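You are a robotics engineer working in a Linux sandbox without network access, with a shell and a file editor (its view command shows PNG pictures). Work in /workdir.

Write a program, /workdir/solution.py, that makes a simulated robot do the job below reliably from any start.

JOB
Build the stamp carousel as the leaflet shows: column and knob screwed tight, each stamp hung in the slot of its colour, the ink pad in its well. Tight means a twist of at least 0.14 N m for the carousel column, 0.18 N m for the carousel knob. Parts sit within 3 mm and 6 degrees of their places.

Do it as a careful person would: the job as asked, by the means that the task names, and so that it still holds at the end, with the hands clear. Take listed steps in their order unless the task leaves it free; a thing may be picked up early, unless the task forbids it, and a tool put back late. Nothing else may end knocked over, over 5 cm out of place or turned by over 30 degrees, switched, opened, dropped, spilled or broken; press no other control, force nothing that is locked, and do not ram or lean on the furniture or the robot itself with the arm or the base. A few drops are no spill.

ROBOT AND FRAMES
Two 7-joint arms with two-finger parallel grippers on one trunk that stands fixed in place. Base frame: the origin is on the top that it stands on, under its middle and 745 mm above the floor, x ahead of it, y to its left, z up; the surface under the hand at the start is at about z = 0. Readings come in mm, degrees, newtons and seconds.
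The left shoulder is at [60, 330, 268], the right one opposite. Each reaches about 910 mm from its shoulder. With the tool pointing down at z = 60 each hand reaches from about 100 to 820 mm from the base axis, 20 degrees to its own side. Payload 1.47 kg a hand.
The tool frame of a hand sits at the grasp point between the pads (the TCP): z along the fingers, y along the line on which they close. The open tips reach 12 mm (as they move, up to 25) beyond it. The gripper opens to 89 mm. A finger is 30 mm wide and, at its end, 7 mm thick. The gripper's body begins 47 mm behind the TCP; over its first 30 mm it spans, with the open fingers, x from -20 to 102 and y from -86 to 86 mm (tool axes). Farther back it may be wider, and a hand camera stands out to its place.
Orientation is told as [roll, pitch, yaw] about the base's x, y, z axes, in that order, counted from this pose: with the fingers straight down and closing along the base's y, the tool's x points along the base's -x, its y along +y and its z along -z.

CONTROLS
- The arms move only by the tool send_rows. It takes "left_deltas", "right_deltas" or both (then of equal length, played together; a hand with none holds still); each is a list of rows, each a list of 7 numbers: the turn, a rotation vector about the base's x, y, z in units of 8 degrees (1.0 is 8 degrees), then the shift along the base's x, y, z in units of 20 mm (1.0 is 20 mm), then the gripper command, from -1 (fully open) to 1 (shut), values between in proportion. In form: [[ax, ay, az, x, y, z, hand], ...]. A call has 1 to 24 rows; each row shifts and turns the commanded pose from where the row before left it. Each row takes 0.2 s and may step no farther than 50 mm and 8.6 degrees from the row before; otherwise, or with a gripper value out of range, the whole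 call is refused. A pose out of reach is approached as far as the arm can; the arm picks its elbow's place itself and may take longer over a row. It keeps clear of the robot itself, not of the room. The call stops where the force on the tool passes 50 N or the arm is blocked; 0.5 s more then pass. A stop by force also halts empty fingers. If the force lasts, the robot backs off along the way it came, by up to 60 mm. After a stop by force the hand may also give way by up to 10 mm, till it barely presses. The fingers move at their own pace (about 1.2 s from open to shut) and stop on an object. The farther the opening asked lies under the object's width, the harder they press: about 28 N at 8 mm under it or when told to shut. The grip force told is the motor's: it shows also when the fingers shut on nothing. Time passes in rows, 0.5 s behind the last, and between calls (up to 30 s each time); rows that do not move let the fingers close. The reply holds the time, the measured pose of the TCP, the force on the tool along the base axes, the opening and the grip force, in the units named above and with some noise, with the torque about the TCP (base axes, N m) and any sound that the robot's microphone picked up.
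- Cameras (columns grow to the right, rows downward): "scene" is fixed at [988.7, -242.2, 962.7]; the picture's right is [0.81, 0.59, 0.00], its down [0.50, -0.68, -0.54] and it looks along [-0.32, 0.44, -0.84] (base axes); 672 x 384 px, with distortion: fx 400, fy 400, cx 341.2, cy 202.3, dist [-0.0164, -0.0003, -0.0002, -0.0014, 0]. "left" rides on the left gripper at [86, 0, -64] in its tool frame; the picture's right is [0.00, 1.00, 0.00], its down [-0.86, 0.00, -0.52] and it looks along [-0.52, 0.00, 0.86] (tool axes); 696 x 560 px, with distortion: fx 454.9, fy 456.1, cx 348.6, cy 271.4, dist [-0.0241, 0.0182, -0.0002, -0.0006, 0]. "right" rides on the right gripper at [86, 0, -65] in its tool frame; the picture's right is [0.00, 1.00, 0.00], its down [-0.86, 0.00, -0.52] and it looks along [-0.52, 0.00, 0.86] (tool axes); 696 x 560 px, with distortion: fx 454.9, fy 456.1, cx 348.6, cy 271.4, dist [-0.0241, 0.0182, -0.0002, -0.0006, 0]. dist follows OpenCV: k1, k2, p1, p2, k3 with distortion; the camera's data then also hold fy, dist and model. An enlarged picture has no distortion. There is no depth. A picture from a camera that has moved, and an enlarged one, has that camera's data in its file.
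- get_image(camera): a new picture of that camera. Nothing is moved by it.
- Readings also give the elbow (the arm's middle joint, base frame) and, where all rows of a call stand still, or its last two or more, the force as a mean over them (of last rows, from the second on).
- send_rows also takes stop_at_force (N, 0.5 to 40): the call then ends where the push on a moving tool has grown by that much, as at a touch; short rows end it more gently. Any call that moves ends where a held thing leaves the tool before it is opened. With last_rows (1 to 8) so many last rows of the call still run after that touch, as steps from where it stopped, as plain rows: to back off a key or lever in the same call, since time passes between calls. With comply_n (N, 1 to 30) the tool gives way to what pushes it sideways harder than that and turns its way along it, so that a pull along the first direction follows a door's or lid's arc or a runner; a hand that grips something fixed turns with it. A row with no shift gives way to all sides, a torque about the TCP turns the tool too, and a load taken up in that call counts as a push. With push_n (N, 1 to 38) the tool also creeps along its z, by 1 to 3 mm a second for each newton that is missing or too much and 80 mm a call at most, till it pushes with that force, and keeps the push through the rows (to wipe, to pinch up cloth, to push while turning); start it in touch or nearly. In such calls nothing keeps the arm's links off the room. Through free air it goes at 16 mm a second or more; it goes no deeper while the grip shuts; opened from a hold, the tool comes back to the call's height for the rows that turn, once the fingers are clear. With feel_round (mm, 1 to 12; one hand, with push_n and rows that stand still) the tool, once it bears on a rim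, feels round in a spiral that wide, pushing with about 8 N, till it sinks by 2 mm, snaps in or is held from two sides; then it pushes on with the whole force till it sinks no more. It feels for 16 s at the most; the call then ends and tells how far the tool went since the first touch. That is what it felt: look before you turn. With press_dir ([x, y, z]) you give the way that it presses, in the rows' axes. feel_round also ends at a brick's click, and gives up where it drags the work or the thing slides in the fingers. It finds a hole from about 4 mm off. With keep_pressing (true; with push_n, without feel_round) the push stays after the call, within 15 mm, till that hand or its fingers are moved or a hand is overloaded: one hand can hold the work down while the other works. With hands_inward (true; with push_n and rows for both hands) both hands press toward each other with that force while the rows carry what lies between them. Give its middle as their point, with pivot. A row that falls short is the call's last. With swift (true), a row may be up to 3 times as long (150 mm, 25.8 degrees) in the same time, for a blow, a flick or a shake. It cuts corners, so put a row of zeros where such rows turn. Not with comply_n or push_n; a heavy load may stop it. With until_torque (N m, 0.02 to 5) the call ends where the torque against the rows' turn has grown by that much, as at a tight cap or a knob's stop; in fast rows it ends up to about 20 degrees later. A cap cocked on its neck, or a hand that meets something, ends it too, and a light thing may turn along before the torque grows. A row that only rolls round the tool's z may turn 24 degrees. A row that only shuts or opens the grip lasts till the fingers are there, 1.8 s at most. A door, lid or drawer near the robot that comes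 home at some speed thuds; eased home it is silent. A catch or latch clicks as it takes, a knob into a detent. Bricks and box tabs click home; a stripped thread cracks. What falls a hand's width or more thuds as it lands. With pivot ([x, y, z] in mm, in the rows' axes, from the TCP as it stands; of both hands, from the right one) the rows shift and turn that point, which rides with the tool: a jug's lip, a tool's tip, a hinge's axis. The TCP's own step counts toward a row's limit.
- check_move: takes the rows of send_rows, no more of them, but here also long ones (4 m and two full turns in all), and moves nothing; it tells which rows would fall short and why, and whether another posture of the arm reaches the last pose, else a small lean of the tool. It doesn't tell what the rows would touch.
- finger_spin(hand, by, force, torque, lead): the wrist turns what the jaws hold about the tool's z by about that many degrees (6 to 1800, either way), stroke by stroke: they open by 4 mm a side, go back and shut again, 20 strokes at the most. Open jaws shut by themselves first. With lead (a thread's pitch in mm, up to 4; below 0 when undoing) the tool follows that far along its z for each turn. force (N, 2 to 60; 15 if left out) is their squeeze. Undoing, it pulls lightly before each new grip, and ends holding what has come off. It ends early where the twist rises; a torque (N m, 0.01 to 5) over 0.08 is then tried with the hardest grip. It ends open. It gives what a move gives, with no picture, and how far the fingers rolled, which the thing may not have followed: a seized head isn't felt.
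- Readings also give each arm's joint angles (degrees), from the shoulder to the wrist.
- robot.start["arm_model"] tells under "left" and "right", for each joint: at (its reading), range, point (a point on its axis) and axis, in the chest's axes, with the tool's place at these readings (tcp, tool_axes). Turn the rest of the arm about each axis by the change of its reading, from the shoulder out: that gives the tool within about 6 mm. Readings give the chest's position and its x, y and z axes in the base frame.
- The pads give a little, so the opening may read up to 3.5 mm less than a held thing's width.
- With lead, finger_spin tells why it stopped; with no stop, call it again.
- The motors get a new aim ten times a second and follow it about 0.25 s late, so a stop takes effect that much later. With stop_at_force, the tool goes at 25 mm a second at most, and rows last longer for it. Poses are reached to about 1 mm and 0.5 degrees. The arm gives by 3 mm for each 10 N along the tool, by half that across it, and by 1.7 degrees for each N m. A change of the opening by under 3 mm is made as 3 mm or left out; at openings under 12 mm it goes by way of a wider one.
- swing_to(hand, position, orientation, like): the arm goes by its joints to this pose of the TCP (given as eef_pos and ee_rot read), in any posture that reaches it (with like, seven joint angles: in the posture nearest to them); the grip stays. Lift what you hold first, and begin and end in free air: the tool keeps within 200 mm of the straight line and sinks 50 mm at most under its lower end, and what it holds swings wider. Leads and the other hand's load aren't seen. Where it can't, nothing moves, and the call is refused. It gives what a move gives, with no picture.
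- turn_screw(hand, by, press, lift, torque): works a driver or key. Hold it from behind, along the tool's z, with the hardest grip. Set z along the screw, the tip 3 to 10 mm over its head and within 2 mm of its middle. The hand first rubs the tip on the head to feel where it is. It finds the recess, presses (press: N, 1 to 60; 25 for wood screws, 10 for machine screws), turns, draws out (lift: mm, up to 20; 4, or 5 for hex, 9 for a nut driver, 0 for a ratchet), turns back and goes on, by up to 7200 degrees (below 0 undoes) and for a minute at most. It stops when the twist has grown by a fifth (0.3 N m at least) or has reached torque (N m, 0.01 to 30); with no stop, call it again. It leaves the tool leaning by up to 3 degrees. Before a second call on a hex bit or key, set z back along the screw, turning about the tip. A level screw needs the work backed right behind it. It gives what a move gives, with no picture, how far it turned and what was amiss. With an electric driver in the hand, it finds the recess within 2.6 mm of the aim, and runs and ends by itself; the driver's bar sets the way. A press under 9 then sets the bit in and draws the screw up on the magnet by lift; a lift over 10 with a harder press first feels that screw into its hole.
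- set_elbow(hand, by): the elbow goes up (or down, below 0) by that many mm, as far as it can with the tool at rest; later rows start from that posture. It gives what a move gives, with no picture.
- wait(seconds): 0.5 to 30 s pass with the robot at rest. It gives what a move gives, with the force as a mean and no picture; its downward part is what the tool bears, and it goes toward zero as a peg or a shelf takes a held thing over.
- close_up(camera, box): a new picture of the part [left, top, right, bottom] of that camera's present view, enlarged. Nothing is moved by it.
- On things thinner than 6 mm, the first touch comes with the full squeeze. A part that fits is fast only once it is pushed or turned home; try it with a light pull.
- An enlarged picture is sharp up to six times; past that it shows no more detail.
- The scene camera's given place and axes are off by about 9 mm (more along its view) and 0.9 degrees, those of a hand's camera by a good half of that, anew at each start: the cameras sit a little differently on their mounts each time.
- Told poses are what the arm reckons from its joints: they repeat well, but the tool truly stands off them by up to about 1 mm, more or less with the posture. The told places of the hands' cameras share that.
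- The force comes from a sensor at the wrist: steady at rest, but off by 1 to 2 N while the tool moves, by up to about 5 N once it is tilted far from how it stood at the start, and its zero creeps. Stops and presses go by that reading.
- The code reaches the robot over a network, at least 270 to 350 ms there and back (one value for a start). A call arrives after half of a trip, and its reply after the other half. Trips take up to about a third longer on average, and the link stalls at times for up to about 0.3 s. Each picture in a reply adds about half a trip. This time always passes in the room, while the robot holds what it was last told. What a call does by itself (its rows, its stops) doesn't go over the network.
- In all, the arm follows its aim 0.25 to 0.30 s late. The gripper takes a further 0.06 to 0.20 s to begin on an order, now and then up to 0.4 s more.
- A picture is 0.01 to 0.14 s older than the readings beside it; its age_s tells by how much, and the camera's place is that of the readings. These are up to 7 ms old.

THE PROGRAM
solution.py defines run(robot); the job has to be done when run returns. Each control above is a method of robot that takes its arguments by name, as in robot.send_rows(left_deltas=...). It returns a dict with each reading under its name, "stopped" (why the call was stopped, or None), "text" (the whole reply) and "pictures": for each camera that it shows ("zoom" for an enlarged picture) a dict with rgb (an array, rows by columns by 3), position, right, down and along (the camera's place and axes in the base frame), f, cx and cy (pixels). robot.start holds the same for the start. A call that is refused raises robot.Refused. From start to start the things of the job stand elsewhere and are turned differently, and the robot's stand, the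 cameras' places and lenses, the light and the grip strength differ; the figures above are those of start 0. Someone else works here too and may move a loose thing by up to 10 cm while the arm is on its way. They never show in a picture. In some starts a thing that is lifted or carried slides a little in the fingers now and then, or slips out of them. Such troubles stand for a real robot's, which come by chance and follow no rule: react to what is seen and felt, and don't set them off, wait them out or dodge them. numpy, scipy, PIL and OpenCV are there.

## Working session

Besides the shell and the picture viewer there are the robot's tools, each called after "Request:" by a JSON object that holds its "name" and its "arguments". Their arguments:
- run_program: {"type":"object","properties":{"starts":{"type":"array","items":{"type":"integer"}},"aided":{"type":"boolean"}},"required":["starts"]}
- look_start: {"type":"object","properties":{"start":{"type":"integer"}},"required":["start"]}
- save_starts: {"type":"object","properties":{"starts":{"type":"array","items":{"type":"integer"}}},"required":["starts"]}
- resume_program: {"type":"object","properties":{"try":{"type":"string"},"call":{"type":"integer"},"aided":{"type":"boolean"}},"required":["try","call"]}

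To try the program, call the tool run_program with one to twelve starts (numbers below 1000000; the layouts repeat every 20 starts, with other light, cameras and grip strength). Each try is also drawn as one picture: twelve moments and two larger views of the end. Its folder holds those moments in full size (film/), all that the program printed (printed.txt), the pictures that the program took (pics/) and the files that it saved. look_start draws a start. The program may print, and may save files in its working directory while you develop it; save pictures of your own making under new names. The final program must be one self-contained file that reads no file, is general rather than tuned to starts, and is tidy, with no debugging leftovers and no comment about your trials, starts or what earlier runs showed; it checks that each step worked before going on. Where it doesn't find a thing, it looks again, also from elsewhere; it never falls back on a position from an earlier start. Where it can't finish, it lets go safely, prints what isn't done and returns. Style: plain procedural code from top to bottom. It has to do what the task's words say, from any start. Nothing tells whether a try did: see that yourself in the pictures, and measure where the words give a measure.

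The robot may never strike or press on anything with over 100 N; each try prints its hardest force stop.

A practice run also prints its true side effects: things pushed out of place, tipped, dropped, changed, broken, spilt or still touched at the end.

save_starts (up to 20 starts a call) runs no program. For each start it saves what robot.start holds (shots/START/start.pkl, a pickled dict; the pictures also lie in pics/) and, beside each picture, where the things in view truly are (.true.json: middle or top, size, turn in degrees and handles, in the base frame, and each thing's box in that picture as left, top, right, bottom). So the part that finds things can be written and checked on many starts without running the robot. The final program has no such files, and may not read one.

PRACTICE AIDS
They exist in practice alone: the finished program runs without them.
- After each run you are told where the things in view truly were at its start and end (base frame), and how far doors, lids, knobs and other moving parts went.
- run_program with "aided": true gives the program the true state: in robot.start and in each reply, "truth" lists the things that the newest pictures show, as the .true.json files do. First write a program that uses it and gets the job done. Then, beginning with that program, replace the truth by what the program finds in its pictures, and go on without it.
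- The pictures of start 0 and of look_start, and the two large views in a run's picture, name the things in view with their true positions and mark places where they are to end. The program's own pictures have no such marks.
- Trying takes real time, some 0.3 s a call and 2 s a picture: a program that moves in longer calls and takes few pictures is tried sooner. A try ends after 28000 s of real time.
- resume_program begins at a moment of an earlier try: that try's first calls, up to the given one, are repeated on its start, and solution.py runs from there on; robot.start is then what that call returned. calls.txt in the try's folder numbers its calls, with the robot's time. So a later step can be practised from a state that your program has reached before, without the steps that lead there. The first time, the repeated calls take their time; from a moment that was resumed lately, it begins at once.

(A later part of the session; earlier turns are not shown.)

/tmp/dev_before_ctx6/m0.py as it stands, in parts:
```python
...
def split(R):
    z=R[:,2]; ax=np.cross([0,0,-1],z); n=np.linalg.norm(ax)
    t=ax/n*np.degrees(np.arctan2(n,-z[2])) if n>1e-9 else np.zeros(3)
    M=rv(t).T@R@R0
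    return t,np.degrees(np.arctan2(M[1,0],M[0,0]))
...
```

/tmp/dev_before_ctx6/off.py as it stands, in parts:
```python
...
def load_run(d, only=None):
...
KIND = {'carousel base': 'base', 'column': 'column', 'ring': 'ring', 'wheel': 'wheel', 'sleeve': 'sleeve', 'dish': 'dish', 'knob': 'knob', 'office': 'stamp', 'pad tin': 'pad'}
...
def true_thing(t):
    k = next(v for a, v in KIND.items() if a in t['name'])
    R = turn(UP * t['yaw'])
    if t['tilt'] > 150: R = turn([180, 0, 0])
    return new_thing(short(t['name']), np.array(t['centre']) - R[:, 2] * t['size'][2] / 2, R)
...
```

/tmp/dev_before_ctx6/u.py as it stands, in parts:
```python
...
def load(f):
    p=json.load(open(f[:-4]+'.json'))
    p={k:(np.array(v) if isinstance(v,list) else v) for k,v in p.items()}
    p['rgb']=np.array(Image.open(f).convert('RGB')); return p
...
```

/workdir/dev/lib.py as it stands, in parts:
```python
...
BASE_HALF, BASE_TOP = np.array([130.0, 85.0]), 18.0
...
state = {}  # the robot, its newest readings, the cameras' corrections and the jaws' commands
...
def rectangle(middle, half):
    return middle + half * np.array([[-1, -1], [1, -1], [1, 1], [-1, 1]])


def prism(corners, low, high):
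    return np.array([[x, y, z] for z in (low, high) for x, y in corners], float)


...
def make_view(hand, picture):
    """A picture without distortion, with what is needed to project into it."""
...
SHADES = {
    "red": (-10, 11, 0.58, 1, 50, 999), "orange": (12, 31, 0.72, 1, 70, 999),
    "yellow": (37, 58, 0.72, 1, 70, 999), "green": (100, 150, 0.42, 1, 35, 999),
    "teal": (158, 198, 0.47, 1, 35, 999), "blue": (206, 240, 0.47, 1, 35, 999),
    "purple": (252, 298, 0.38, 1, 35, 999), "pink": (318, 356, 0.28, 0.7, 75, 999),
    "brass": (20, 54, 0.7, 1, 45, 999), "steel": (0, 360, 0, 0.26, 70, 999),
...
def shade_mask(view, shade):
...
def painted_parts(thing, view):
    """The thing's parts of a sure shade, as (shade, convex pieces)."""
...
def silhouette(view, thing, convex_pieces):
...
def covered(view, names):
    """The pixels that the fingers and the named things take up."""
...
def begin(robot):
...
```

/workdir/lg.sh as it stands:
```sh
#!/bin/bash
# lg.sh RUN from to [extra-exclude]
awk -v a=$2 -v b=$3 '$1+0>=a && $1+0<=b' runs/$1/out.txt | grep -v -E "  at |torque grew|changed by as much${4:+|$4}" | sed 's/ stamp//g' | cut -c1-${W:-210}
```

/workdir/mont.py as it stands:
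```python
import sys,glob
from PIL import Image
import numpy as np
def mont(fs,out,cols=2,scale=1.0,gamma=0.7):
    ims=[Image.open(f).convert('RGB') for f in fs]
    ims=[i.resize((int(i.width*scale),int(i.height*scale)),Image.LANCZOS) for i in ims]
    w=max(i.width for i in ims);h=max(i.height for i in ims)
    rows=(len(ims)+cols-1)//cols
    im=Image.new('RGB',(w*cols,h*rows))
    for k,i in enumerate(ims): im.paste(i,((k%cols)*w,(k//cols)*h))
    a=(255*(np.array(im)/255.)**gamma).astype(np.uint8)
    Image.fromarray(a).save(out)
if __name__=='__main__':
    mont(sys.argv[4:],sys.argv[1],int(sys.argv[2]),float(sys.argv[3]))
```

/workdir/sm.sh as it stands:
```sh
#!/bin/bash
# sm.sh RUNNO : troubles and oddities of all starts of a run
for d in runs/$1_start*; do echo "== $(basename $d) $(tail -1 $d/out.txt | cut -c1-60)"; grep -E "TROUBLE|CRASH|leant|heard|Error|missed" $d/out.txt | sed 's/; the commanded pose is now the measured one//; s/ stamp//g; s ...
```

```bash
cd /workdir; ls -d runs/026*; for s in 100 107; do ls -la runs/026_start$s 2>/dev/null | head; done; W=200 ./lg.sh 026_start102 0 70 | head -40; ls runs/026_start102/pics | head -50; free -g | head -2; nproc
```

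```text
runs/026_start100
runs/026_start101
runs/026_start102
runs/026_start103
runs/026_start104
runs/026_start105
runs/026_start107
runs/026_start108
runs/026_start112
runs/026_start114
runs/026_start116
runs/026_start119
total 116
drwxr-xr-x  4 agent agent  4096 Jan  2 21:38 .
drwxr-xr-x 81 agent agent  4096 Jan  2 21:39 ..
drwxr-xr-x  2 agent agent  4096 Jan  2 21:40 .link
-rw-r--r--  1 agent agent  3630 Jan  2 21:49 out.txt
drwxr-xr-x  2 agent agent  4096 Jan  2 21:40 pics
-rw-r--r--  1 agent agent     0 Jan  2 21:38 printed.txt
-rw-r--r--  1 agent agent 95359 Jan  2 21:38 solution.py
total 116
drwxr-xr-x  4 agent agent  4096 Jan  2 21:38 .
drwxr-xr-x 81 agent agent  4096 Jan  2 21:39 ..
drwxr-xr-x  2 agent agent  4096 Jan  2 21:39 .link
-rw-r--r--  1 agent agent  3948 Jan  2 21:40 out.txt
drwxr-xr-x  2 agent agent  4096 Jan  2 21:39 pics
-rw-r--r--  1 agent agent     0 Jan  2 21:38 printed.txt
-rw-r--r--  1 agent agent 95359 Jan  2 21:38 solution.py
7 18s not found [[base [None 0.00]]]
9 20s not found [[base [None 0.00]]]
11 26s not found [[base [None 0.00]]]
13 32s not found [[base [None 0.00]]]
15 38s not found [[base [None 0.00]]]
18 45s not found [[base [<base [555.9 246.3 -0.0] t0.0>-24 y8.6> 0.17]]]
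21 53s not found [[base [<base [544.2 254.7 0.0] t0.0>11 y9.5> 0.46]]]
23 58s not found [[base [<base [544.2 254.7 0.0] t0.0>11 y9.5> 0.46]]]
26 65s not found [[base [<base [265.9 -127.5 0.0] t0.0>-70 y-90.4> 0.48]]]
29 73s not found [[base [<base [265.9 -127.5 0.0] t0.0>-70 y-90.4> 0.48]]]
29 73s found <base [265.9 -127.5 0.0] t0.0>-70 y-90.4> 0.48 E[-287.1 -395.5 0.0] t0 y10.0
36 90s    >> set_elbow left hand out of reach, approached as far as the arm can: row 1
38 94s calibrated left <base [260.5 -128.8 0.0] t0.0>63 y-90.5> 0.39 [-2.7 -7.8 2.5 -0.3 0.6 0.2] E[-292.5 -396.8 0.0] t0 y10.0
38 94s calibrated left <base [261.9 -131.9 0.0] t0.0>78 y87.6> 0.38 [-14.9 -16.4 5.4 -2.0 2.1 1.7] E[-291.1 -399.9 0.0] t0 y10.0
42 110s not found [[base [<base [237.1 -144.5 -0.0] t0.0>161 y-90.1> 0.42]]]
44 118s not found [[base [<base [246.7 -125.2 0.0] t0.0>-79 y-90.1> 0.44]]]
45 124s    >> set_elbow right hand out of reach, approached as far as the arm can: row 1
47 127s not found [[base [<base [246.7 -125.2 0.0] t0.0>-79 y-90.1> 0.44]]]
50 138s not found [[base [<base [246.7 -125.2 0.0] t0.0>-79 y-90.1> 0.44]]]
53 150s not found [[base [<base [265.1 -127.5 0.0] t0.0>-105 y-90.6> 0.45]]]
56 160s not found [[base [<base [265.1 -127.5 0.0] t0.0>-105 y-90.6> 0.45]]]
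58 167s not found [[base [<base [265.1 -127.5 0.0] t0.0>-105 y-90.6> 0.45]]]
60 174s not found [[base [<base [554.7 258.4 -0.0] t0.0>117 y-170.3> 0.07]]]
62 183s not found [[base [None 0.00]]]
64 188s not found [[base [None 0.00]]]
66 193s not found [[base [None 0.00]]]
66 193s not found [[base [<base [246.9 -126.8 -0.0] t0.0>-112 y-90.6> 0.27]]]
67 204s real 789.61 cpu 48.97
000_left.json
000_left.png
000_right.json
000_right.png
000_scene.json
000_scene.png
009_left.json
009_left.png
012_left.json
012_left.png
015_left.json
015_left.png
018_left.json
018_left.png
021_left.json
021_left.png
025_right.json
025_right.png
029_left.json
029_left.png
031_left.json
031_left.png
036_right.json
036_right.png
040_left.json
040_left.png
043_left.json
043_left.png
046_left.json
046_left.png
049_left.json
049_left.png
053_left.json
053_left.png
059_right.json
059_right.png
062_right.json
062_right.png
066_right.json
066_right.png
070_left.json
070_left.png
074_right.json
074_right.png
078_left.json
078_left.png
081_left.json
081_left.png
083_left.json
083_left.png
               total        used        free      shared  buff/cache   available
Mem:               3           0           3           0           0           3
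2
```

```bash
cd /workdir && cat pic.py; cat dev/off.py; ./sm.sh 026
```

```text
"""pic.py RUN out cols scale calls...: montage of the pictures taken in these calls"""
import sys,pickle,glob,os,subprocess
d='/workdir/runs/'+sys.argv[1]; L=pickle.load(open(d+'/log.pkl','rb'))
files=[f for f in sorted(glob.glob(d+'/pics/*.png'),key=lambda f:int(os.path.basename(f).split('_')[0])) if not os.path.basename(f).startswith('000')]
m={}
for i,(n,k,rd,tr,p) in enumerate(L['log']):
    if n in('get_image','close_up') and files: m[i+1]=files.pop(0)
subprocess.run(['python3','/workdir/mont.py',*sys.argv[2:5],*[m[min(m,key=lambda c:abs(c-int(a)))] for a in sys.argv[5:]]])
"""Offline helpers: replay pictures of a run into views."""
import sys, pickle, glob, os, json, numpy as np, cv2
sys.path.insert(0, '/workdir/dev')
import lib
from lib import *
from PIL import Image
class FakeRobot:
    start = {'time': 0}
    class Refused(Exception): pass
begin(FakeRobot)
def load_run(d, only=None):
    L = pickle.load(open(d + '/log.pkl', 'rb'))
    state.update(gain={}, mount={'left': np.zeros(6), 'right': np.zeros(6)}, truth={}, log=[])
    views = []; T = {}
    files = [f for f in sorted(glob.glob(d + '/pics/*.png'), key=lambda f: int(os.path.basename(f).split('_')[0])) if not os.path.basename(f).startswith('000')]
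    for i, (name, k, rd, tr, pics) in enumerate(L['log']):
        if tr: 
            for t in tr: T.setdefault(t['name'], t)
        if name in ('get_image', 'close_up'):
            for c, p in pics.items():
                f = files.pop(0); assert f.endswith(c + '.png'), (f, c)
                if only is not None and (i + 1) not in only and k['camera'] in state['gain']: continue
                state['readings'] = rd
                v = make_view(k['camera'], dict(p, rgb=np.array(Image.open(f).convert('RGB'))))
                v['n'] = i + 1; v['zoom'] = c == 'zoom'; v['truth'] = {t['name']: t for t in tr or []}
                views.append(v)
    return L, views, T
KIND = {'carousel base': 'base', 'column': 'column', 'ring': 'ring', 'wheel': 'wheel', 'sleeve': 'sleeve', 'dish': 'dish', 'knob': 'knob', 'office': 'stamp', 'pad tin': 'pad'}
def short(name):
    k = next(v for a, v in KIND.items() if a in name)
    return name.split()[0] + ' stamp' if k == 'stamp' else k
def true_thing(t):
    k = next(v for a, v in KIND.items() if a in t['name'])
    R = turn(UP * t['yaw'])
    if t['tilt'] > 150: R = turn([180, 0, 0])
    return new_thing(short(t['name']), np.array(t['centre']) - R[:, 2] * t['size'][2] / 2, R)
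def draw(view, ths, crop=None, scale=1.0, blockers=()):
    im = np.clip(view['rgb'], 0, 255).astype(np.uint8)
    im = (255 * (im / 255.) ** 0.8).astype(np.uint8)
    o = np.zeros(2)
    if crop is not None:
        c = project(view, crop[0]); r = crop[1] / pixel_size(view, crop[0]); scale = crop[2] / (2 * r); o = c - r
        M = np.array([[scale, 0, -o[0] * scale], [0, scale, -o[1] * scale]]); im = cv2.warpAffine(im, M, (crop[2], crop[2]), flags=cv2.INTER_CUBIC)
    elif scale != 1:
        M = np.array([[scale, 0, 0], [0, scale, 0.]]); im = cv2.warpAffine(im, M, (int(im.shape[1] * scale), int(im.shape[0] * scale)), flags=cv2.INTER_CUBIC)
    for th in ths:
        p, d = visible_edges(th, view, 1.5, blockers); p = th['pos'] + p @ th['rot'].T
        for q in (project(view, p) - o) * scale:
            if 0 <= q[0] < im.shape[1] - 1 and 0 <= q[1] < im.shape[0] - 1: im[int(round(q[1])), int(round(q[0]))] = (0, 255, 255)
    return im
def sheet(ims, f, cols=4):
    h = max(i.shape[0] for i in ims); w = max(i.shape[1] for i in ims); rows = (len(ims) + cols - 1) // cols
    S = np.zeros((rows * h, cols * w, 3), np.uint8)
    for k, i in enumerate(ims): S[k // cols * h:k // cols * h + i.shape[0], k % cols * w:k % cols * w + i.shape[1]] = i
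    Image.fromarray(S).save(f)
F = lib._fmt

LAY = pickle.load(open('/workdir/dev/layouts.pkl', 'rb'))
NAMES = ['base', 'wheel', 'pad'] + [c + ' stamp' for c in COLOURS] + ['knob', 'ring', 'sleeve', 'dish', 'column']
def err(th, t):
    c = th['pos'] + th['rot'][:, 2] * t['size'][2] / 2 if th['kind'] != 'stamp' else on_axis(th, 30)
    if th['kind'] == 'base': c = on_axis(th, 16)
    return c - t['centre'], tilt_of(th) - t['tilt']
MOUNT = pickle.load(open('/workdir/dev/mount008.pkl', 'rb'))
def wide(s):
    f = '/tmp/w%d.pkl' % s
    if not os.path.exists(f):
        L, V, T = load_run('/workdir/runs/008_start%d' % s); V = [v for v in V if not v['zoom']]
        for v in V: v['rgb'] = v['rgb'].astype(np.float16)
        pickle.dump(V, open(f, 'wb'))
    V = pickle.load(open(f, 'rb'))
    for v in V: v['rgb'] = v['rgb'].astype(np.float32)
    state['mount'] = MOUNT[s]; things.clear()
    return V
def u8(x): return (255 * (np.clip(x, 0, 255) / 255.) ** 0.8).astype(np.uint8)
def at(run, n, L=None):
    """Restores the state of a run after call n."""
    L = L or pickle.load(open('/workdir/runs/%s/log.pkl' % run, 'rb'))
    a, b = pickle.loads(L['snaps'][n]); state.update(a); things.clear(); things.update(b)
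    state['ground'] = L['ground']; state['readings'] = L['log'][n - 1][2]
    return L
== 026_start100 33 80s found <orange stamp [711.7 521.1 0.0] t0.0>154 y1.4> 
== 026_start101 510 1211s real 2233.28 cpu 130.35
== 026_start102 67 204s real 789.61 cpu 48.97
== 026_start103 32 79s found <purple stamp [486.3 594.9 8.0] t0.0>160 y-12.4
== 026_start104 510 1237s real 2233.60 cpu 125.60
== 026_start105 520 1230s real 2247.18 cpu 181.38
== 026_start107 31 75s found <sleeve [710.0 -11.7 0.0] t0.0>-73 y-0.0> 0.77 
== 026_start108 503 1151s real 2154.99 cpu 173.10
== 026_start112 32 75s found <orange stamp [440.5 576.5 8.0] t0.0>-150 y0.2>
== 026_start114 31 77s found <red stamp [527.6 701.2 -0.0] t0.0>142 y-1.3> 0
== 026_start116 34 84s found <red stamp [587.2 511.8 8.0] t0.0>155 y-0.9> 0.
== 026_start119 505 1212s real 2290.80 cpu 130.00
473 1146s missed 0.00 True 0.00
475 1150s TROUBLE the fingers did not get hold of the pad
```

```bash
cd /workdir && (dmesg 2>/dev/null | grep -i -E "oom|killed" | tail -5); python3 mont.py v/a.png 3 0.7 runs/026_start102/pics/009_left.png runs/026_start102/pics/021_left.png runs/026_start102/pics/025_right.png runs/026_start102/pics/031_left.png runs/026_start102/pics/000_scene.png runs/026_start101/pics/009_left.png; cat > dev/t30.py <<'E'
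from off import *
L,V,T=load_run('/workdir/runs/026_start102')
print(state['gain'])
t=T['stamp carousel base']; b=true_thing(t); b['pos'][2]=0
for v in V[:12]:
    ins=silhouette(v,b,[prism(rectangle(0,BASE_HALF-10),BASE_TOP,BASE_TOP)])>0
    shade_mask(v,'slate')
    if ins.sum()>500:
        h=v['hsv'][ins]; print(v['n'],v['hand'],ins.sum(),np.percentile(h,[10,50,90],axis=0).T.round(2).tolist(),np.median(v['rgb'][ins],0).round(),shade_mask(v,'slate')[ins].mean().round(2))
E
cd dev && python3 t30.py
```

```text
{'left': array([1.2040622, 1.0901163, 1.0344521], dtype=float32), 'right': array([0.81433207, 0.76210606, 0.7061017 ], dtype=float32)}
7 left 43936 [[53.15, 65.64, 73.14], [0.19, 0.2, 0.23], [32.32, 39.07, 47.82]] [38. 39. 31.] 0.24
9 left 43800 [[52.78, 65.07, 72.3], [0.18, 0.2, 0.22], [34.6, 41.62, 50.85]] [41. 41. 33.] 0.2
13 left 14244 [[30.77, 42.77, 55.06], [0.19, 0.21, 0.4], [45.61, 61.41, 122.24]] [61. 58. 48.] 0.0
18 right 11211 [[65.92, 78.59, 83.68], [0.23, 0.24, 0.26], [30.75, 34.56, 41.68]] [32. 34. 26.] 0.85
21 left 38333 [[61.73, 72.69, 79.18], [0.2, 0.23, 0.26], [34.27, 38.06, 42.18]] [36. 38. 29.] 0.65
23 left 28645 [[57.05, 65.4, 71.5], [0.16, 0.18, 0.21], [39.82, 51.01, 54.16]] [50. 51. 42.] 0.15
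26 right 1163 [[77.46, 80.88, 83.87], [0.2, 0.21, 0.22], [29.47, 30.27, 31.02]] [28. 30. 24.] 1.0
29 left 52130 [[42.58, 68.29, 78.45], [0.12, 0.16, 0.23], [26.9, 38.32, 54.27]] [37. 38. 32.] 0.43
```

View /workdir/v/a.png

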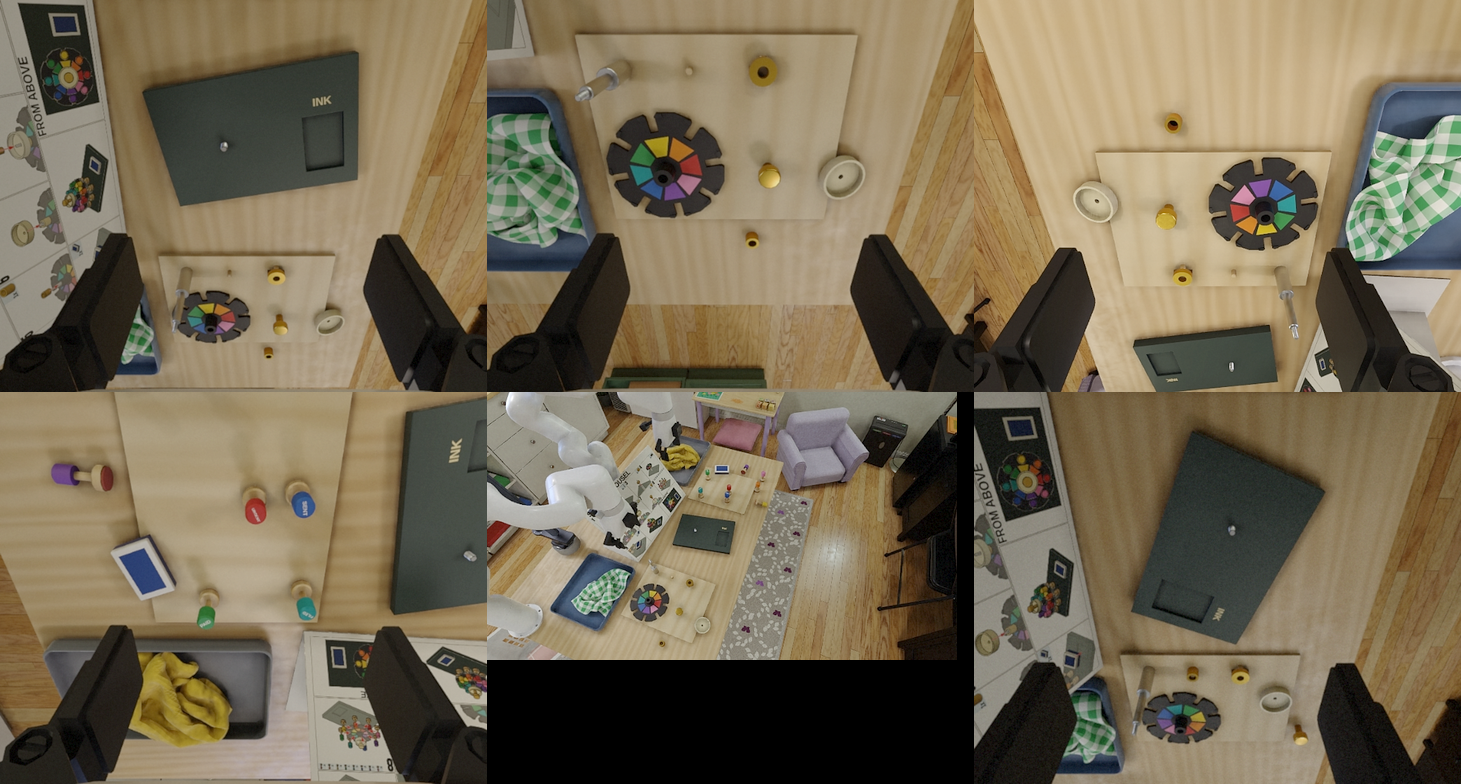

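Request:
{"name": "save_starts", "arguments": {"starts": [100,101,102,103,104,105,106,107,108,109,110,111,112,113,114,115,116,117,118,119]}}

```text
shots/100: start.pkl, pics/000_scene.true.json, pics/000_right.true.json, pics/000_left.true.json
shots/101: start.pkl, pics/000_scene.true.json, pics/000_right.true.json, pics/000_left.true.json
shots/102: start.pkl, pics/000_scene.true.json, pics/000_right.true.json, pics/000_left.true.json
shots/103: start.pkl, pics/000_scene.true.json, pics/000_right.true.json, pics/000_left.true.json
shots/104: start.pkl, pics/000_scene.true.json, pics/000_right.true.json, pics/000_left.true.json
shots/105: start.pkl, pics/000_scene.true.json, pics/000_right.true.json, pics/000_left.true.json
shots/106: start.pkl, pics/000_scene.true.json, pics/000_right.true.json, pics/000_left.true.json
shots/107: start.pkl, pics/000_scene.true.json, pics/000_right.true.json, pics/000_left.true.json
shots/108: start.pkl, pics/000_scene.true.json, pics/000_right.true.json, pics/000_left.true.json
shots/109: start.pkl, pics/000_scene.true.json, pics/000_right.true.json, pics/000_left.true.json
shots/110: start.pkl, pics/000_scene.true.json, pics/000_right.true.json, pics/000_left.true.json
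shots/111: start.pkl, pics/000_scene.true.json, pics/000_right.true.json, pics/000_left.true.json
shots/112: start.pkl, pics/000_scene.true.json, pics/000_right.true.json, pics/000_left.true.json
shots/113: start.pkl, pics/000_scene.true.json, pics/000_right.true.json, pics/000_left.true.json
shots/114: start.pkl, pics/000_scene.true.json, pics/000_right.true.json, pics/000_left.true.json
shots/115: start.pkl, pics/000_scene.true.json, pics/000_right.true.json, pics/000_left.true.json
shots/116: start.pkl, pics/000_scene.true.json, pics/000_right.true.json, pics/000_left.true.json
shots/117: start.pkl, pics/000_scene.true.json, pics/000_right.true.json, pics/000_left.true.json
shots/118: start.pkl, pics/000_scene.true.json, pics/000_right.true.json, pics/000_left.true.json
shots/119: start.pkl, pics/000_scene.true.json, pics/000_right.true.json, pics/000_left.true.json
```

Request:
{"name": "save_starts", "arguments": {"starts": [200,201,202,203,204,205,206,207,208,209,210,211,212,213,214,215,216,217,218,219]}}

```text
shots/200: start.pkl, pics/000_scene.true.json, pics/000_right.true.json, pics/000_left.true.json
shots/201: start.pkl, pics/000_scene.true.json, pics/000_right.true.json, pics/000_left.true.json
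shots/202: start.pkl, pics/000_scene.true.json, pics/000_right.true.json, pics/000_left.true.json
shots/203: start.pkl, pics/000_scene.true.json, pics/000_right.true.json, pics/000_left.true.json
shots/204: start.pkl, pics/000_scene.true.json, pics/000_right.true.json, pics/000_left.true.json
shots/205: start.pkl, pics/000_scene.true.json, pics/000_right.true.json, pics/000_left.true.json
shots/206: start.pkl, pics/000_scene.true.json, pics/000_right.true.json, pics/000_left.true.json
shots/207: start.pkl, pics/000_scene.true.json, pics/000_right.true.json, pics/000_left.true.json
shots/208: start.pkl, pics/000_scene.true.json, pics/000_right.true.json, pics/000_left.true.json
shots/209: start.pkl, pics/000_scene.true.json, pics/000_right.true.json, pics/000_left.true.json
shots/210: start.pkl, pics/000_scene.true.json, pics/000_right.true.json, pics/000_left.true.json
shots/211: start.pkl, pics/000_scene.true.json, pics/000_right.true.json, pics/000_left.true.json
shots/212: start.pkl, pics/000_scene.true.json, pics/000_right.true.json, pics/000_left.true.json
shots/213: start.pkl, pics/000_scene.true.json, pics/000_right.true.json, pics/000_left.true.json
shots/214: start.pkl, pics/000_scene.true.json, pics/000_right.true.json, pics/000_left.true.json
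shots/215: start.pkl, pics/000_scene.true.json, pics/000_right.true.json, pics/000_left.true.json
shots/216: start.pkl, pics/000_scene.true.json, pics/000_right.true.json, pics/000_left.true.json
shots/217: start.pkl, pics/000_scene.true.json, pics/000_right.true.json, pics/000_left.true.json
shots/218: start.pkl, pics/000_scene.true.json, pics/000_right.true.json, pics/000_left.true.json
shots/219: start.pkl, pics/000_scene.true.json, pics/000_right.true.json, pics/000_left.true.json
```

Request:
{"name": "save_starts", "arguments": {"starts": [220,221,222,223,224,225,226,227,228,229,230,231,232,233,234,235,236,237,238,239]}}

```text
shots/220: start.pkl, pics/000_scene.true.json, pics/000_right.true.json, pics/000_left.true.json
shots/221: start.pkl, pics/000_scene.true.json, pics/000_right.true.json, pics/000_left.true.json
shots/222: start.pkl, pics/000_scene.true.json, pics/000_right.true.json, pics/000_left.true.json
shots/223: start.pkl, pics/000_scene.true.json, pics/000_right.true.json, pics/000_left.true.json
shots/224: start.pkl, pics/000_scene.true.json, pics/000_right.true.json, pics/000_left.true.json
shots/225: start.pkl, pics/000_scene.true.json, pics/000_right.true.json, pics/000_left.true.json
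shots/226: start.pkl, pics/000_scene.true.json, pics/000_right.true.json, pics/000_left.true.json
shots/227: start.pkl, pics/000_scene.true.json, pics/000_right.true.json, pics/000_left.true.json
shots/228: start.pkl, pics/000_scene.true.json, pics/000_right.true.json, pics/000_left.true.json
shots/229: start.pkl, pics/000_scene.true.json, pics/000_right.true.json, pics/000_left.true.json
shots/230: start.pkl, pics/000_scene.true.json, pics/000_right.true.json, pics/000_left.true.json
shots/231: start.pkl, pics/000_scene.true.json, pics/000_right.true.json, pics/000_left.true.json
shots/232: start.pkl, pics/000_scene.true.json, pics/000_right.true.json, pics/000_left.true.json
shots/233: start.pkl, pics/000_scene.true.json, pics/000_right.true.json, pics/000_left.true.json
shots/234: start.pkl, pics/000_scene.true.json, pics/000_right.true.json, pics/000_left.true.json
shots/235: start.pkl, pics/000_scene.true.json, pics/000_right.true.json, pics/000_left.true.json
shots/236: start.pkl, pics/000_scene.true.json, pics/000_right.true.json, pics/000_left.true.json
shots/237: start.pkl, pics/000_scene.true.json, pics/000_right.true.json, pics/000_left.true.json
shots/238: start.pkl, pics/000_scene.true.json, pics/000_right.true.json, pics/000_left.true.json
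shots/239: start.pkl, pics/000_scene.true.json, pics/000_right.true.json, pics/000_left.true.json
```

Request:
{"name": "save_starts", "arguments": {"starts": [240,241,242,243,244,245,246,247,248,249,250,251,252,253,254,255,256,257,258,259]}}

```text
shots/240: start.pkl, pics/000_scene.true.json, pics/000_right.true.json, pics/000_left.true.json
shots/241: start.pkl, pics/000_scene.true.json, pics/000_right.true.json, pics/000_left.true.json
shots/242: start.pkl, pics/000_scene.true.json, pics/000_right.true.json, pics/000_left.true.json
shots/243: start.pkl, pics/000_scene.true.json, pics/000_right.true.json, pics/000_left.true.json
shots/244: start.pkl, pics/000_scene.true.json, pics/000_right.true.json, pics/000_left.true.json
shots/245: start.pkl, pics/000_scene.true.json, pics/000_right.true.json, pics/000_left.true.json
shots/246: start.pkl, pics/000_scene.true.json, pics/000_right.true.json, pics/000_left.true.json
shots/247: start.pkl, pics/000_scene.true.json, pics/000_right.true.json, pics/000_left.true.json
shots/248: start.pkl, pics/000_scene.true.json, pics/000_right.true.json, pics/000_left.true.json
shots/249: start.pkl, pics/000_scene.true.json, pics/000_right.true.json, pics/000_left.true.json
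shots/250: start.pkl, pics/000_scene.true.json, pics/000_right.true.json, pics/000_left.true.json
shots/251: start.pkl, pics/000_scene.true.json, pics/000_right.true.json, pics/000_left.true.json
shots/252: start.pkl, pics/000_scene.true.json, pics/000_right.true.json, pics/000_left.true.json
shots/253: start.pkl, pics/000_scene.true.json, pics/000_right.true.json, pics/000_left.true.json
shots/254: start.pkl, pics/000_scene.true.json, pics/000_right.true.json, pics/000_left.true.json
shots/255: start.pkl, pics/000_scene.true.json, pics/000_right.true.json, pics/000_left.true.json
shots/256: start.pkl, pics/000_scene.true.json, pics/000_right.true.json, pics/000_left.true.json
shots/257: start.pkl, pics/000_scene.true.json, pics/000_right.true.json, pics/000_left.true.json
shots/258: start.pkl, pics/000_scene.true.json, pics/000_right.true.json, pics/000_left.true.json
shots/259: start.pkl, pics/000_scene.true.json, pics/000_right.true.json, pics/000_left.true.json
```

```bash
cd /workdir && ls shots | wc -l; python3 mont.py v/a.png 10 0.27 $(for s in $(seq 100 119) $(seq 200 239); do echo shots/$s/pics/000_left.png; done); python3 -c "
import json;t=json.load(open('shots/102/pics/000_left.true.json'));print(str(t)[:700])"
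```

```text
100
{'time_s': 0.0, 'things': [{'name': 'stamp carousel base', 'centre': [553.0, 268.0, 16.0], 'size': [260.0, 170.0, 32.0], 'yaw': 10.0, 'tilt': 0, 'foot_top_z': [0.0, 32.0], 'box': [93, 153, 329, 390]}, {'name': 'bearing ring', 'centre': [590.0, 20.0, 21.0], 'size': [30.0, 30.0, 8.0], 'yaw': 0.0, 'tilt': 0, 'foot_top_z': [17.0, 25.0], 'box': [-12, 308, 17, 335]}, {'name': 'red office stamp', 'centre': [577.0, 532.0, 38.0], 'size': [28.0, 28.0, 60.0], 'yaw': -155.0, 'tilt': 0, 'foot_top_z': [8.0, 68.0], 'box': [461, 297, 498, 351]}, {'name': 'orange office stamp', 'centre': [705.0, 608.0, 30.0], 'size': [28.0, 28.0, 60.0], 'yaw': 177.0, 'tilt': 0, 'foot_top_z': [0.0, 60.0], 'box': [506, 383, 52
```

View /workdir/v/a.png

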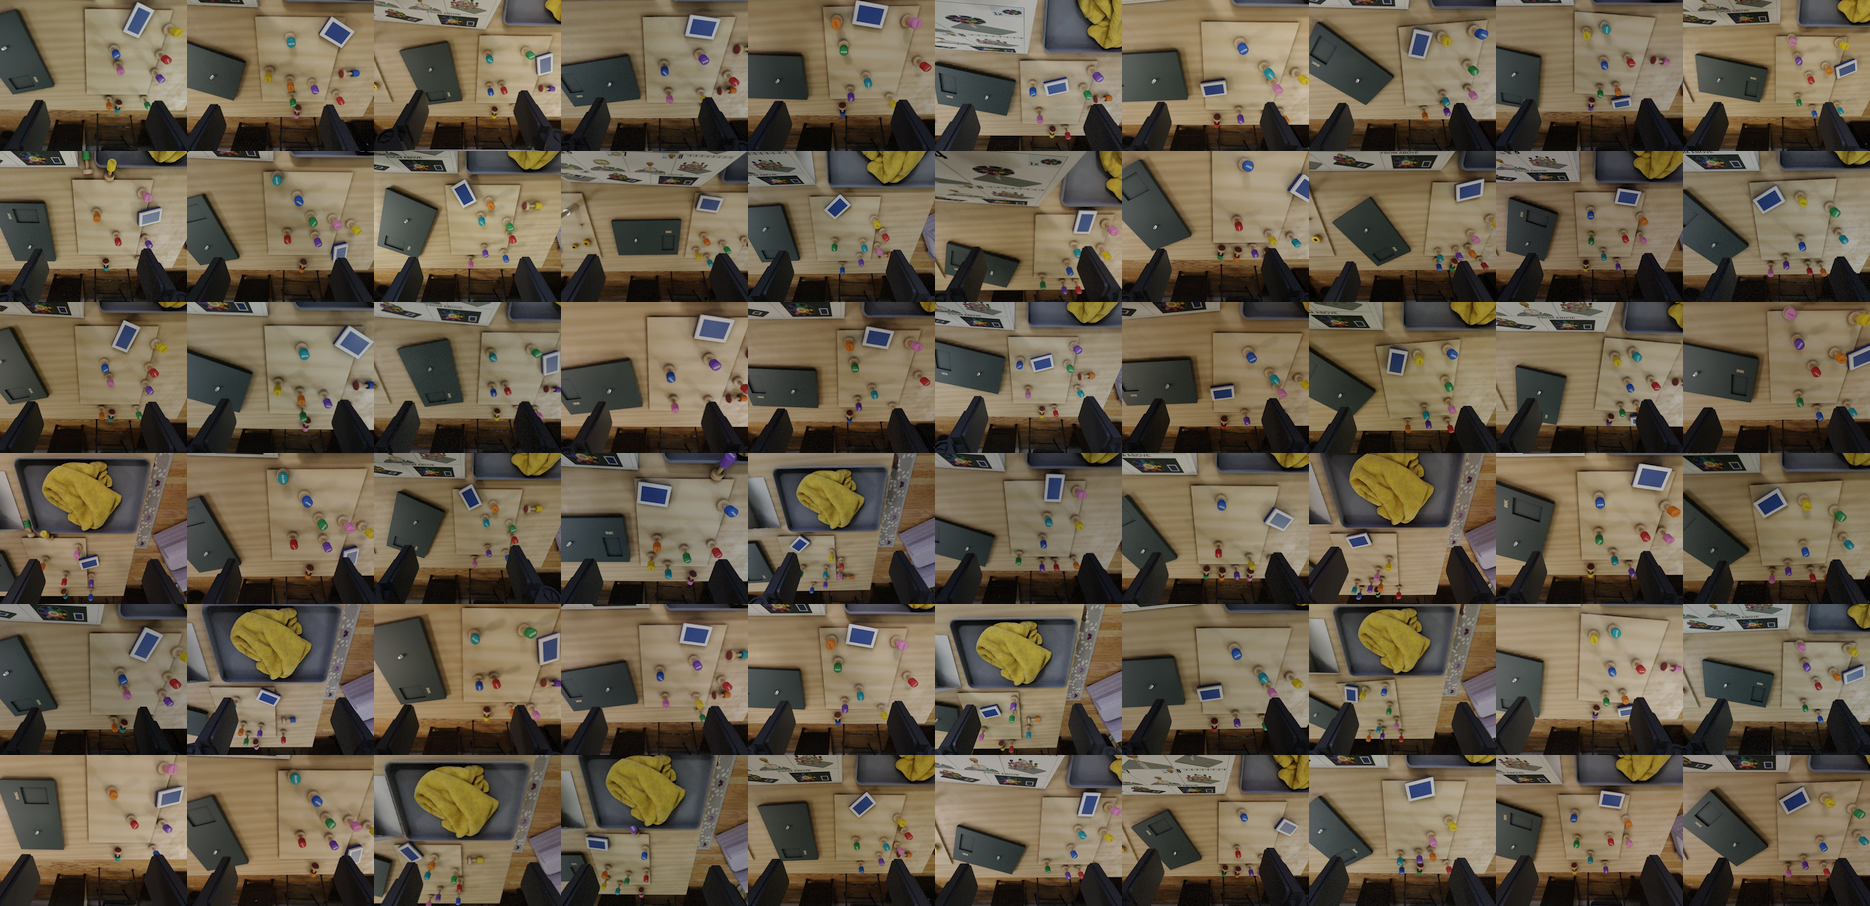

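```bash
cd /workdir/dev && cat > t31.py <<'E'
import pickle,glob,numpy as np
np.set_printoptions(linewidth=200,suppress=True)
rows=[]
for d in sorted(glob.glob('/workdir/shots/*'),key=lambda d:int(d.split('/')[-1])):
    s=pickle.load(open(d+'/start.pkl','rb'))
    rows.append([int(d.split('/')[-1])]+sum([list(s[h+'_'+k]) for h in('left','right') for k in('eef_pos','ee_rot','joint angles')],[])+list(s['chest position']))
R=np.array(rows)
print('min',R.min(0).round()); print('max',R.max(0).round())
for r in R:
    if abs(r[6])>5 or abs(r[19])>5 or abs(r[4])>5 or abs(r[17])>5: print(r[:27].round().astype(int))
E
python3 t31.py
```

```text
min [   0.  186.  300.  246.   -0.   -0.   -0.  -91.  -63.  -47.  110.  -38.   66. -150.  384.  -44.  242.   -0.   -0.   -0.   12.   -8.  -36.   81.  -10.   68. -144.   -0.   -0.  268.]
max [ 259.  482.  710.  352.    0.    0.    0.   87.  -10.   56.  146.   17.  108.  162.  541.   80.  352.    0.    0.    0.   81.   24.   27.  114.    0.   86. -128.    0.    0.  268.]
```

```bash
cd /workdir/dev && cat > t32.py <<'E'
from off import *
import collections
np.set_printoptions(linewidth=200,suppress=True)
def start_views(s):
    S=pickle.load(open('/workdir/shots/%d/start.pkl'%s,'rb')); begin(FakeRobot); state['readings']=S; state['truth']={}
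    out=[]
    for h in('left','right'):
        v=make_view(h,S['pictures'][h]); v['truth']=json.load(open('/workdir/shots/%d/pics/000_%s.true.json'%(s,h)))['things']; out.append(v)
    return out
if __name__=='__main__':
  D=collections.defaultdict(list)
  for d in sorted(glob.glob('/workdir/shots/*')):
    s=int(d.split('/')[-1])
    for v in start_views(s):
        shade_mask(v,'slate'); cov=covered(v,[])
        pos,rot=v['tool']
        for t in v['truth']:
            if not any(a in t['name'] for a in KIND) or t['tilt']>3: continue
            th=true_thing(t)
            if th['kind']=='base': th['pos'][2]=0
            if th['kind'] in('column',): continue
            for shade,pcs in painted_parts(th,v):
                m=cv2.erode(silhouette(v,th,pcs)&(1-cov),np.ones((7,7)))>0
                if m.sum()<(3000 if th['kind']=='base' else 25): continue
                h=v['hsv'][m].copy(); lo=SHADES[shade][0]; mid=(SHADES[shade][0]+SHADES[shade][1])/2; h[:,0]=(h[:,0]-mid+180)%360-180+mid
                D[(th['kind'],shade)].append([s,*np.median(h,0),shade_mask(v,shade)[m].mean(),*state['gain'][v['hand']]])
  for k,r in sorted(D.items()):
    r=np.array(r); P=np.percentile(r[:,1:5],[0,3,50,97,100],axis=0).T
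    print(k,len(r),'H',P[0].round(),'S',P[1].round(2),'V',P[2].round(),'in',P[3][:3].round(2),SHADES[k[1]],[int(x) for x in r[r[:,4]<0.4,0]][:6])
E
python3 t32.py
```

```text
('base', 'slate') 194 H [ 52.  60.  90. 134. 226.] S [0.08 0.11 0.19 0.28 0.31] V [22. 24. 36. 52. 66.] in [0.04 0.19 0.88] (70, 250, 0, 0.45, 12, 85) [102, 102, 112, 18, 200, 218]
('dish', 'cream') 65 H [34. 34. 38. 39. 40.] S [0.36 0.37 0.42 0.48 0.49] V [ 99. 119. 134. 146. 150.] in [0.54 0.67 0.88] (22, 52, 0.12, 0.5, 55, 999) []
('knob', 'brass') 88 H [28. 30. 34. 38. 39.] S [0.44 0.64 0.89 0.94 0.95] V [ 12.  86. 103. 127. 137.] in [0.   0.47 0.91] (20, 54, 0.7, 1, 45, 999) [1, 240]
('pad', 'blue') 76 H [218. 221. 226. 232. 387.] S [0.05 0.18 0.66 0.78 0.83] V [ 58.  60.  79. 111. 164.] in [0.   0.   0.86] (206, 240, 0.47, 1, 35, 999) [102, 105, 113, 115, 18, 2]
('ring', 'brass') 106 H [29. 31. 34. 38. 40.] S [0.73 0.82 0.9  0.93 0.94] V [ 75.  77.  96. 123. 168.] in [0.48 0.51 0.81] (20, 54, 0.7, 1, 45, 999) []
('sleeve', 'brass') 102 H [27. 28. 32. 35. 38.] S [0.51 0.57 0.89 0.95 0.96] V [ 67.  73.  92. 132. 172.] in [0.17 0.3  0.63] (20, 54, 0.7, 1, 45, 999) [16, 2, 214, 217, 233, 244]
('stamp', 'blue') 85 H [220. 221. 225. 387. 394.] S [0.4  0.48 0.75 0.85 0.87] V [ 18.  51.  95. 133. 153.] in [0.   0.21 0.71] (206, 240, 0.47, 1, 35, 999) [102, 12, 19, 212, 214, 252]
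('stamp', 'green') 73 H [ 34.  36. 122. 133. 142.] S [0.33 0.52 0.67 0.75 0.76] V [ 17.  46.  77. 102. 132.] in [0.   0.29 0.69] (100, 150, 0.42, 1, 35, 999) [101, 19, 212, 214, 252, 5]
('stamp', 'orange') 57 H [16. 17. 22. 26. 33.] S [0.54 0.67 0.9  0.95 0.95] V [ 46. 101. 134. 162. 170.] in [0.05 0.36 0.89] (12, 31, 0.72, 1, 70, 999) [119, 19]
('stamp', 'pink') 76 H [289. 320. 343. 368. 387.] S [0.47 0.47 0.53 0.61 0.64] V [107. 111. 145. 166. 196.] in [0.   0.28 0.8 ] (318, 356, 0.28, 0.7, 75, 999) [12, 19, 232, 252, 4]
('stamp', 'purple') 83 H [256. 262. 279. 383. 393.] S [0.41 0.44 0.6  0.76 0.77] V [ 53.  59.  89. 138. 155.] in [0.01 0.3  0.69] (252, 298, 0.38, 1, 35, 999) [101, 105, 12, 19, 212, 214]
('stamp', 'red') 86 H [-6. -0.  2. 29. 34.] S [0.47 0.58 0.84 0.9  0.9 ] V [ 84.  94. 126. 147. 157.] in [0.   0.14 0.81] (-10, 11, 0.58, 1, 50, 999) [101, 113, 19, 252, 5]
('stamp', 'teal') 75 H [ 14.  34. 174. 192. 207.] S [0.2  0.38 0.77 0.86 0.89] V [ 27.  55.  92. 137. 167.] in [0.   0.   0.68] (158, 198, 0.47, 1, 35, 999) [101, 19, 212, 214, 221, 232]
('stamp', 'yellow') 67 H [34. 38. 44. 46. 46.] S [0.49 0.81 0.9  0.95 0.95] V [ 22. 118. 148. 174. 187.] in [0.1  0.53 0.86] (37, 58, 0.72, 1, 70, 999) [103, 19]
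('wheel', 'blue') 79 H [216. 217. 222. 273. 379.] S [0.14 0.21 0.48 0.69 0.71] V [ 50.  81. 103. 123. 134.] in [0.   0.   0.49] (206, 240, 0.47, 1, 35, 999) [102, 106, 107, 108, 109, 118]
('wheel', 'green') 77 H [ 33.  84. 118. 126. 129.] S [0.16 0.3  0.5  0.67 0.71] V [ 60.  61.  93. 114. 117.] in [0.   0.   0.71] (100, 150, 0.42, 1, 35, 999) [106, 108, 11, 111, 118, 209]
('wheel', 'orange') 77 H [ 2. 22. 24. 27. 30.] S [0.49 0.51 0.75 0.9  0.91] V [ 91. 119. 159. 177. 184.] in [0.   0.   0.58] (12, 31, 0.72, 1, 70, 999) [10, 101, 106, 108, 109, 11]
('wheel', 'pink') 79 H [340. 342. 351. 374. 386.] S [0.15 0.25 0.42 0.47 0.48] V [ 52.  86. 163. 186. 194.] in [0.   0.   0.75] (318, 356, 0.28, 0.7, 75, 999) [102, 106, 118, 17, 18, 214]
('wheel', 'purple') 79 H [278. 280. 294. 329. 367.] S [0.15 0.22 0.37 0.55 0.57] V [ 63.  69. 100. 127. 137.] in [0.  0.  0.2] (252, 298, 0.38, 1, 35, 999) [101, 102, 106, 108, 109, 118]
('wheel', 'red') 78 H [ 2.  3.  5. 11. 18.] S [0.22 0.38 0.69 0.83 0.84] V [ 63.  74. 137. 157. 162.] in [0.   0.   0.77] (-10, 11, 0.58, 1, 50, 999) [101, 106, 210, 215, 219, 235]
('wheel', 'teal') 79 H [ 88. 154. 170. 178. 220.] S [0.16 0.27 0.54 0.77 0.78] V [ 61.  69.  99. 119. 124.] in [0.   0.   0.62] (158, 198, 0.47, 1, 35, 999) [102, 106, 107, 108, 11, 118]
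('wheel', 'yellow') 76 H [23. 38. 43. 46. 46.] S [0.28 0.48 0.79 0.92 0.93] V [ 74.  97. 158. 176. 183.] in [0.   0.   0.68] (37, 58, 0.72, 1, 70, 999) [10, 101, 108, 11, 110, 111]
```

```bash
cd /workdir/dev && cat >> t31.py <<'E'
for r in R[np.argsort(R[:,1])][:22]: print(r[[0,1,2,3,7,8,9,10,11,12,13]].round().astype(int), r[[14,15,16,20,21,22,23,24,25,26]].round().astype(int))
print('odd joints')
for r in R:
    if r[13]<100 or r[7]>0 or r[20]>45: print(r[[0,1,2,3,7,8,9,10,11,12,13]].round().astype(int), r[[14,15,16,20,21,22,23,24,25,26]].round().astype(int))
E
python3 t31.py | head -60
```

```text
min [   0.  186.  300.  246.   -0.   -0.   -0.  -91.  -63.  -47.  110.  -38.   66. -150.  384.  -44.  242.   -0.   -0.   -0.   12.   -8.  -36.   81.  -10.   68. -144.   -0.   -0.  268.]
max [ 259.  482.  710.  352.    0.    0.    0.   87.  -10.   56.  146.   17.  108.  162.  541.   80.  352.    0.    0.    0.   81.   24.   27.  114.    0.   86. -128.    0.    0.  268.]
[214 186 710 352 -70 -15  -2 112   0  83 109] [ 390   37  296   43    3    5  102    0   75 -132]
[225 190 709 312 -71 -15   0 119   0  76 109] [ 386   61  290   46    6    4   99   -1   75 -130]
[ 15 195 707 336 -68 -15  -2 115   0  80 110] [ 462   14  330   36   10    6   88   -1   82 -139]
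[232 203 704 290 -66 -15  -2 122  -1  73 112] [ 387   59  282   46    6    5  101    0   73 -130]
[210 205 703 312 -68 -15   0 119   0  76 112] [ 462   30  310   35   12    8   89   -2   79 -137]
[  4 208 702 264 -91 -16  21 126   6  69 107] [ 459   56  264   40   16    5   91   -1   73 -135]
[256 210 701 351 -67 -15  -1 112   0  83 112] [ 463    8  301   30    9   11   94   -2   77 -139]
[227 210 702 349 -36 -17 -27 113  -8  83 119] [ 530   26  260   24   24   17   81   -7   76 -138]
[221 213 700 300 -66 -15  -1 121   0  74 113] [ 464   -1  346   31    9    9   87   -1   84 -140]
[233 222 696 329 -60 -15  -5 116  -1  79 115] [ 462   11  244   31   11   11  101   -2   68 -138]
[ 13 223 696 336 -65 -15  -1 115   0  80 114] [ 390   31  286   43    2    5  105    0   73 -132]
[217 223 696 300 -66 -15   0 121   0  74 114] [ 462   26  251   36   12    6   98   -2   70 -137]
[105 310 464 289 -56 -42  20 140  14  80 137] [ 387   57  326   45    6    5   94    0   80 -130]
[115 312 416 264 -45 -46  20 146  14  78 146] [ 462   28  291   33   12   10   92   -2   76 -137]
[236 330 420 352 -48 -40  19 129  12  90 147] [ 462   18  309   32   11   10   91   -2   79 -138]
[252 332 464 351 -51 -36  17 127  10  88 143] [ 511   -1  247   18   17   21   93   -7   71 -140]
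[ 251  336  318  349   54  -50  -31  129  -23   95 -149] [ 390   35  339   53    2   -5   96    0   82 -132]
[243 342 489 350 -40 -30   8 124   4  85 146] [ 456   80  266   42   19    5   87   -2   75 -133]
[114 348 538 336 -43 -24   6 122   2  82 142] [ 462   17  330   30   11   12   87   -2   82 -138]
[238 349 540 352 -38 -23   2 119   1  84 143] [ 390   39  283   43    3    5  104    0   73 -132]
[255 351 502 330 -54 -29  18 126   9  82 140] [ 462   30  263   34   12    9   96   -2   72 -137]
[ 113  352  300  352   87  -63  -41  124  -38  108 -127] [ 463    3  322   30    9   11   91   -2   80 -139]
odd joints
[  3 376 505 345 -39 -23   8 120   3  83 148] [ 386   63  283   46    6    4  100    0   73 -130]
[ 10 407 494 275 -44 -19  16 127   6  71 150] [ 388   56  343   53    6   -3   91    0   83 -130]
[ 14 422 482 277 -65 -21  37 125  13  72 146] [ 386   65  317   46    7    4   94    0   79 -129]
[ 17 410 492 318 -30 -18   5 120   2  78 154] [ 391  -27  323   81   -8  -36  108   -5   78 -134]
[105 310 464 289 -56 -42  20 140  14  80 137] [ 387   57  326   45    6    5   94    0   80 -130]
[108 429 496 332 -62 -18  32 115  10  80 147] [ 389   45  343   45    4    4   93    0   83 -131]
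[110 406 496 308 -59 -21  28 122  10  77 145] [ 388   53  343   45    5    4   92    0   83 -130]
[ 113  352  300  352   87  -63  -41  124  -38  108 -127] [ 463    3  322   30    9   11   91   -2   80 -139]
[ 117  406  348  321   67  -47  -47  124  -32   91 -150] [ 463   23  332   34   12    8   86   -2   83 -138]
[118 357 488 352 -52 -29  18 122   8  86 143] [ 388   59  328   46    6    4   94    0   80 -130]
[225 190 709 312 -71 -15   0 119   0  76 109] [ 386   61  290   46    6    4   99   -1   75 -130]
[226 421 483 260 -66 -21  38 128  14  69 145] [ 386   64  292   46    6    4   99    0   75 -129]
[232 203 704 290 -66 -15  -2 122  -1  73 112] [ 387   59  282   46    6    5  101    0   73 -130]
[234 363 455 352 -49 -31  19 124  10  86 147] [ 386   66  330   48    7    3   92    0   81 -129]
[235 359 388 334 -36 -36  17 130  10  85 158] [ 388   59  345   45    6    5   90   -1   84 -130]
[246 434 471 276 -46 -16  23 124   7  71 154] [ 384   76  352   48    9    4   86   -1   85 -128]
[ 251  336  318  349   54  -50  -31  129  -23   95 -149] [ 390   35  339   53    2   -5   96    0   82 -132]
```

```bash
cd /workdir/dev && cat t25.py; cat ../ed.py; grep -n '"rgb"\]' p*.py | cut -c1-150; cat > t33.py <<'E'
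import resource
def rss(): return resource.getrusage(resource.RUSAGE_SELF).ru_maxrss//1024
import numpy; print('numpy',rss())
import cv2; print('cv2',rss())
from scipy.spatial.transform import Rotation; print('scipy',rss())
from off import *
print('lib',rss())
E
python3 t33.py
```

```text
from off import *
import time
for run in sys.argv[1:]:
    L,V,T=load_run('/workdir/runs/'+run, only=list(range(1,37))); V=[v for v in V if v['n']<37 and not v['zoom']][:13]
    n=max(v['n'] for v in V if v['hand']=='right'); V=[v for v in V if v['n']<=n]; at(run,n-1,L); state['truth']=T; state['readings']=L['log'][n-1][2]
    out=[]; lib.note=lambda *a: out.append('%s %.2f %s'%(a[1]['name'][:3],a[2],a[3].split(' t')[0][1:])) if a[0]=='found' else out.append(F(a))
    t=time.time(); find([k for k in ('pad',*STAMPS,*STACK) if k not in things], V[5:]+V[1:5:2]); print(run,'%.0fs'%(time.time()-t),' '.join(out))
"""helpers to edit the source parts"""
import re,glob
def rep(old,new,count=1):
    hits=[p for p in sorted(glob.glob('/workdir/dev/p[1-9].py')) if old in open(p).read()]
    assert len(hits)==1,(hits,old)
    s=open(hits[0]).read(); assert s.count(old)==count,(s.count(old),old); open(hits[0],'w').write(s.replace(old,new))
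def fun(name,new):
    """replace a whole function (new may be empty or hold several)"""
    for p in sorted(glob.glob('/workdir/dev/p[1-9].py')):
        s=open(p).read(); m=re.search(r'^def %s\(.*?(?=^\S|\Z)'%name,s,re.S|re.M)
        if m:
            m=re.search(r'^def %s\(.*?\n(?:(?:[ \t].*)?\n)*'%name,s if s.endswith('\n') else s+'\n',re.M)
            body=m.group(0); tail=body[len(body.rstrip('\n')):]
            open(p,'w').write(s[:m.start()]+(new.strip('\n')+tail if new.strip() else '')+s[m.end():]); return
    raise KeyError(name)
p2.py:11:    rgb = picture["rgb"].astype(np.float32)
p2.py:60:    return ((pixels >= margin) & (pixels < np.array(view["rgb"].shape[1::-1]) - 1 - margin)).all(-1)
p2.py:184:        view[step] = cv2.GaussianBlur(view["rgb"], (0, 0), 0.4 + step)
p3.py:40:        view["hsv"] = cv2.cvtColor(cv2.GaussianBlur(view["rgb"], (0, 0), 0.8), cv2.COLOR_RGB2HSV)
p3.py:68:    mask = np.zeros(view["rgb"].shape[:2], np.uint8)
p3.py:324:    level = cv2.GaussianBlur(np.log(view["rgb"].sum(2) + 30.0), (0, 0), 1.3)
numpy 27
cv2 42
scipy 76
lib 92
```

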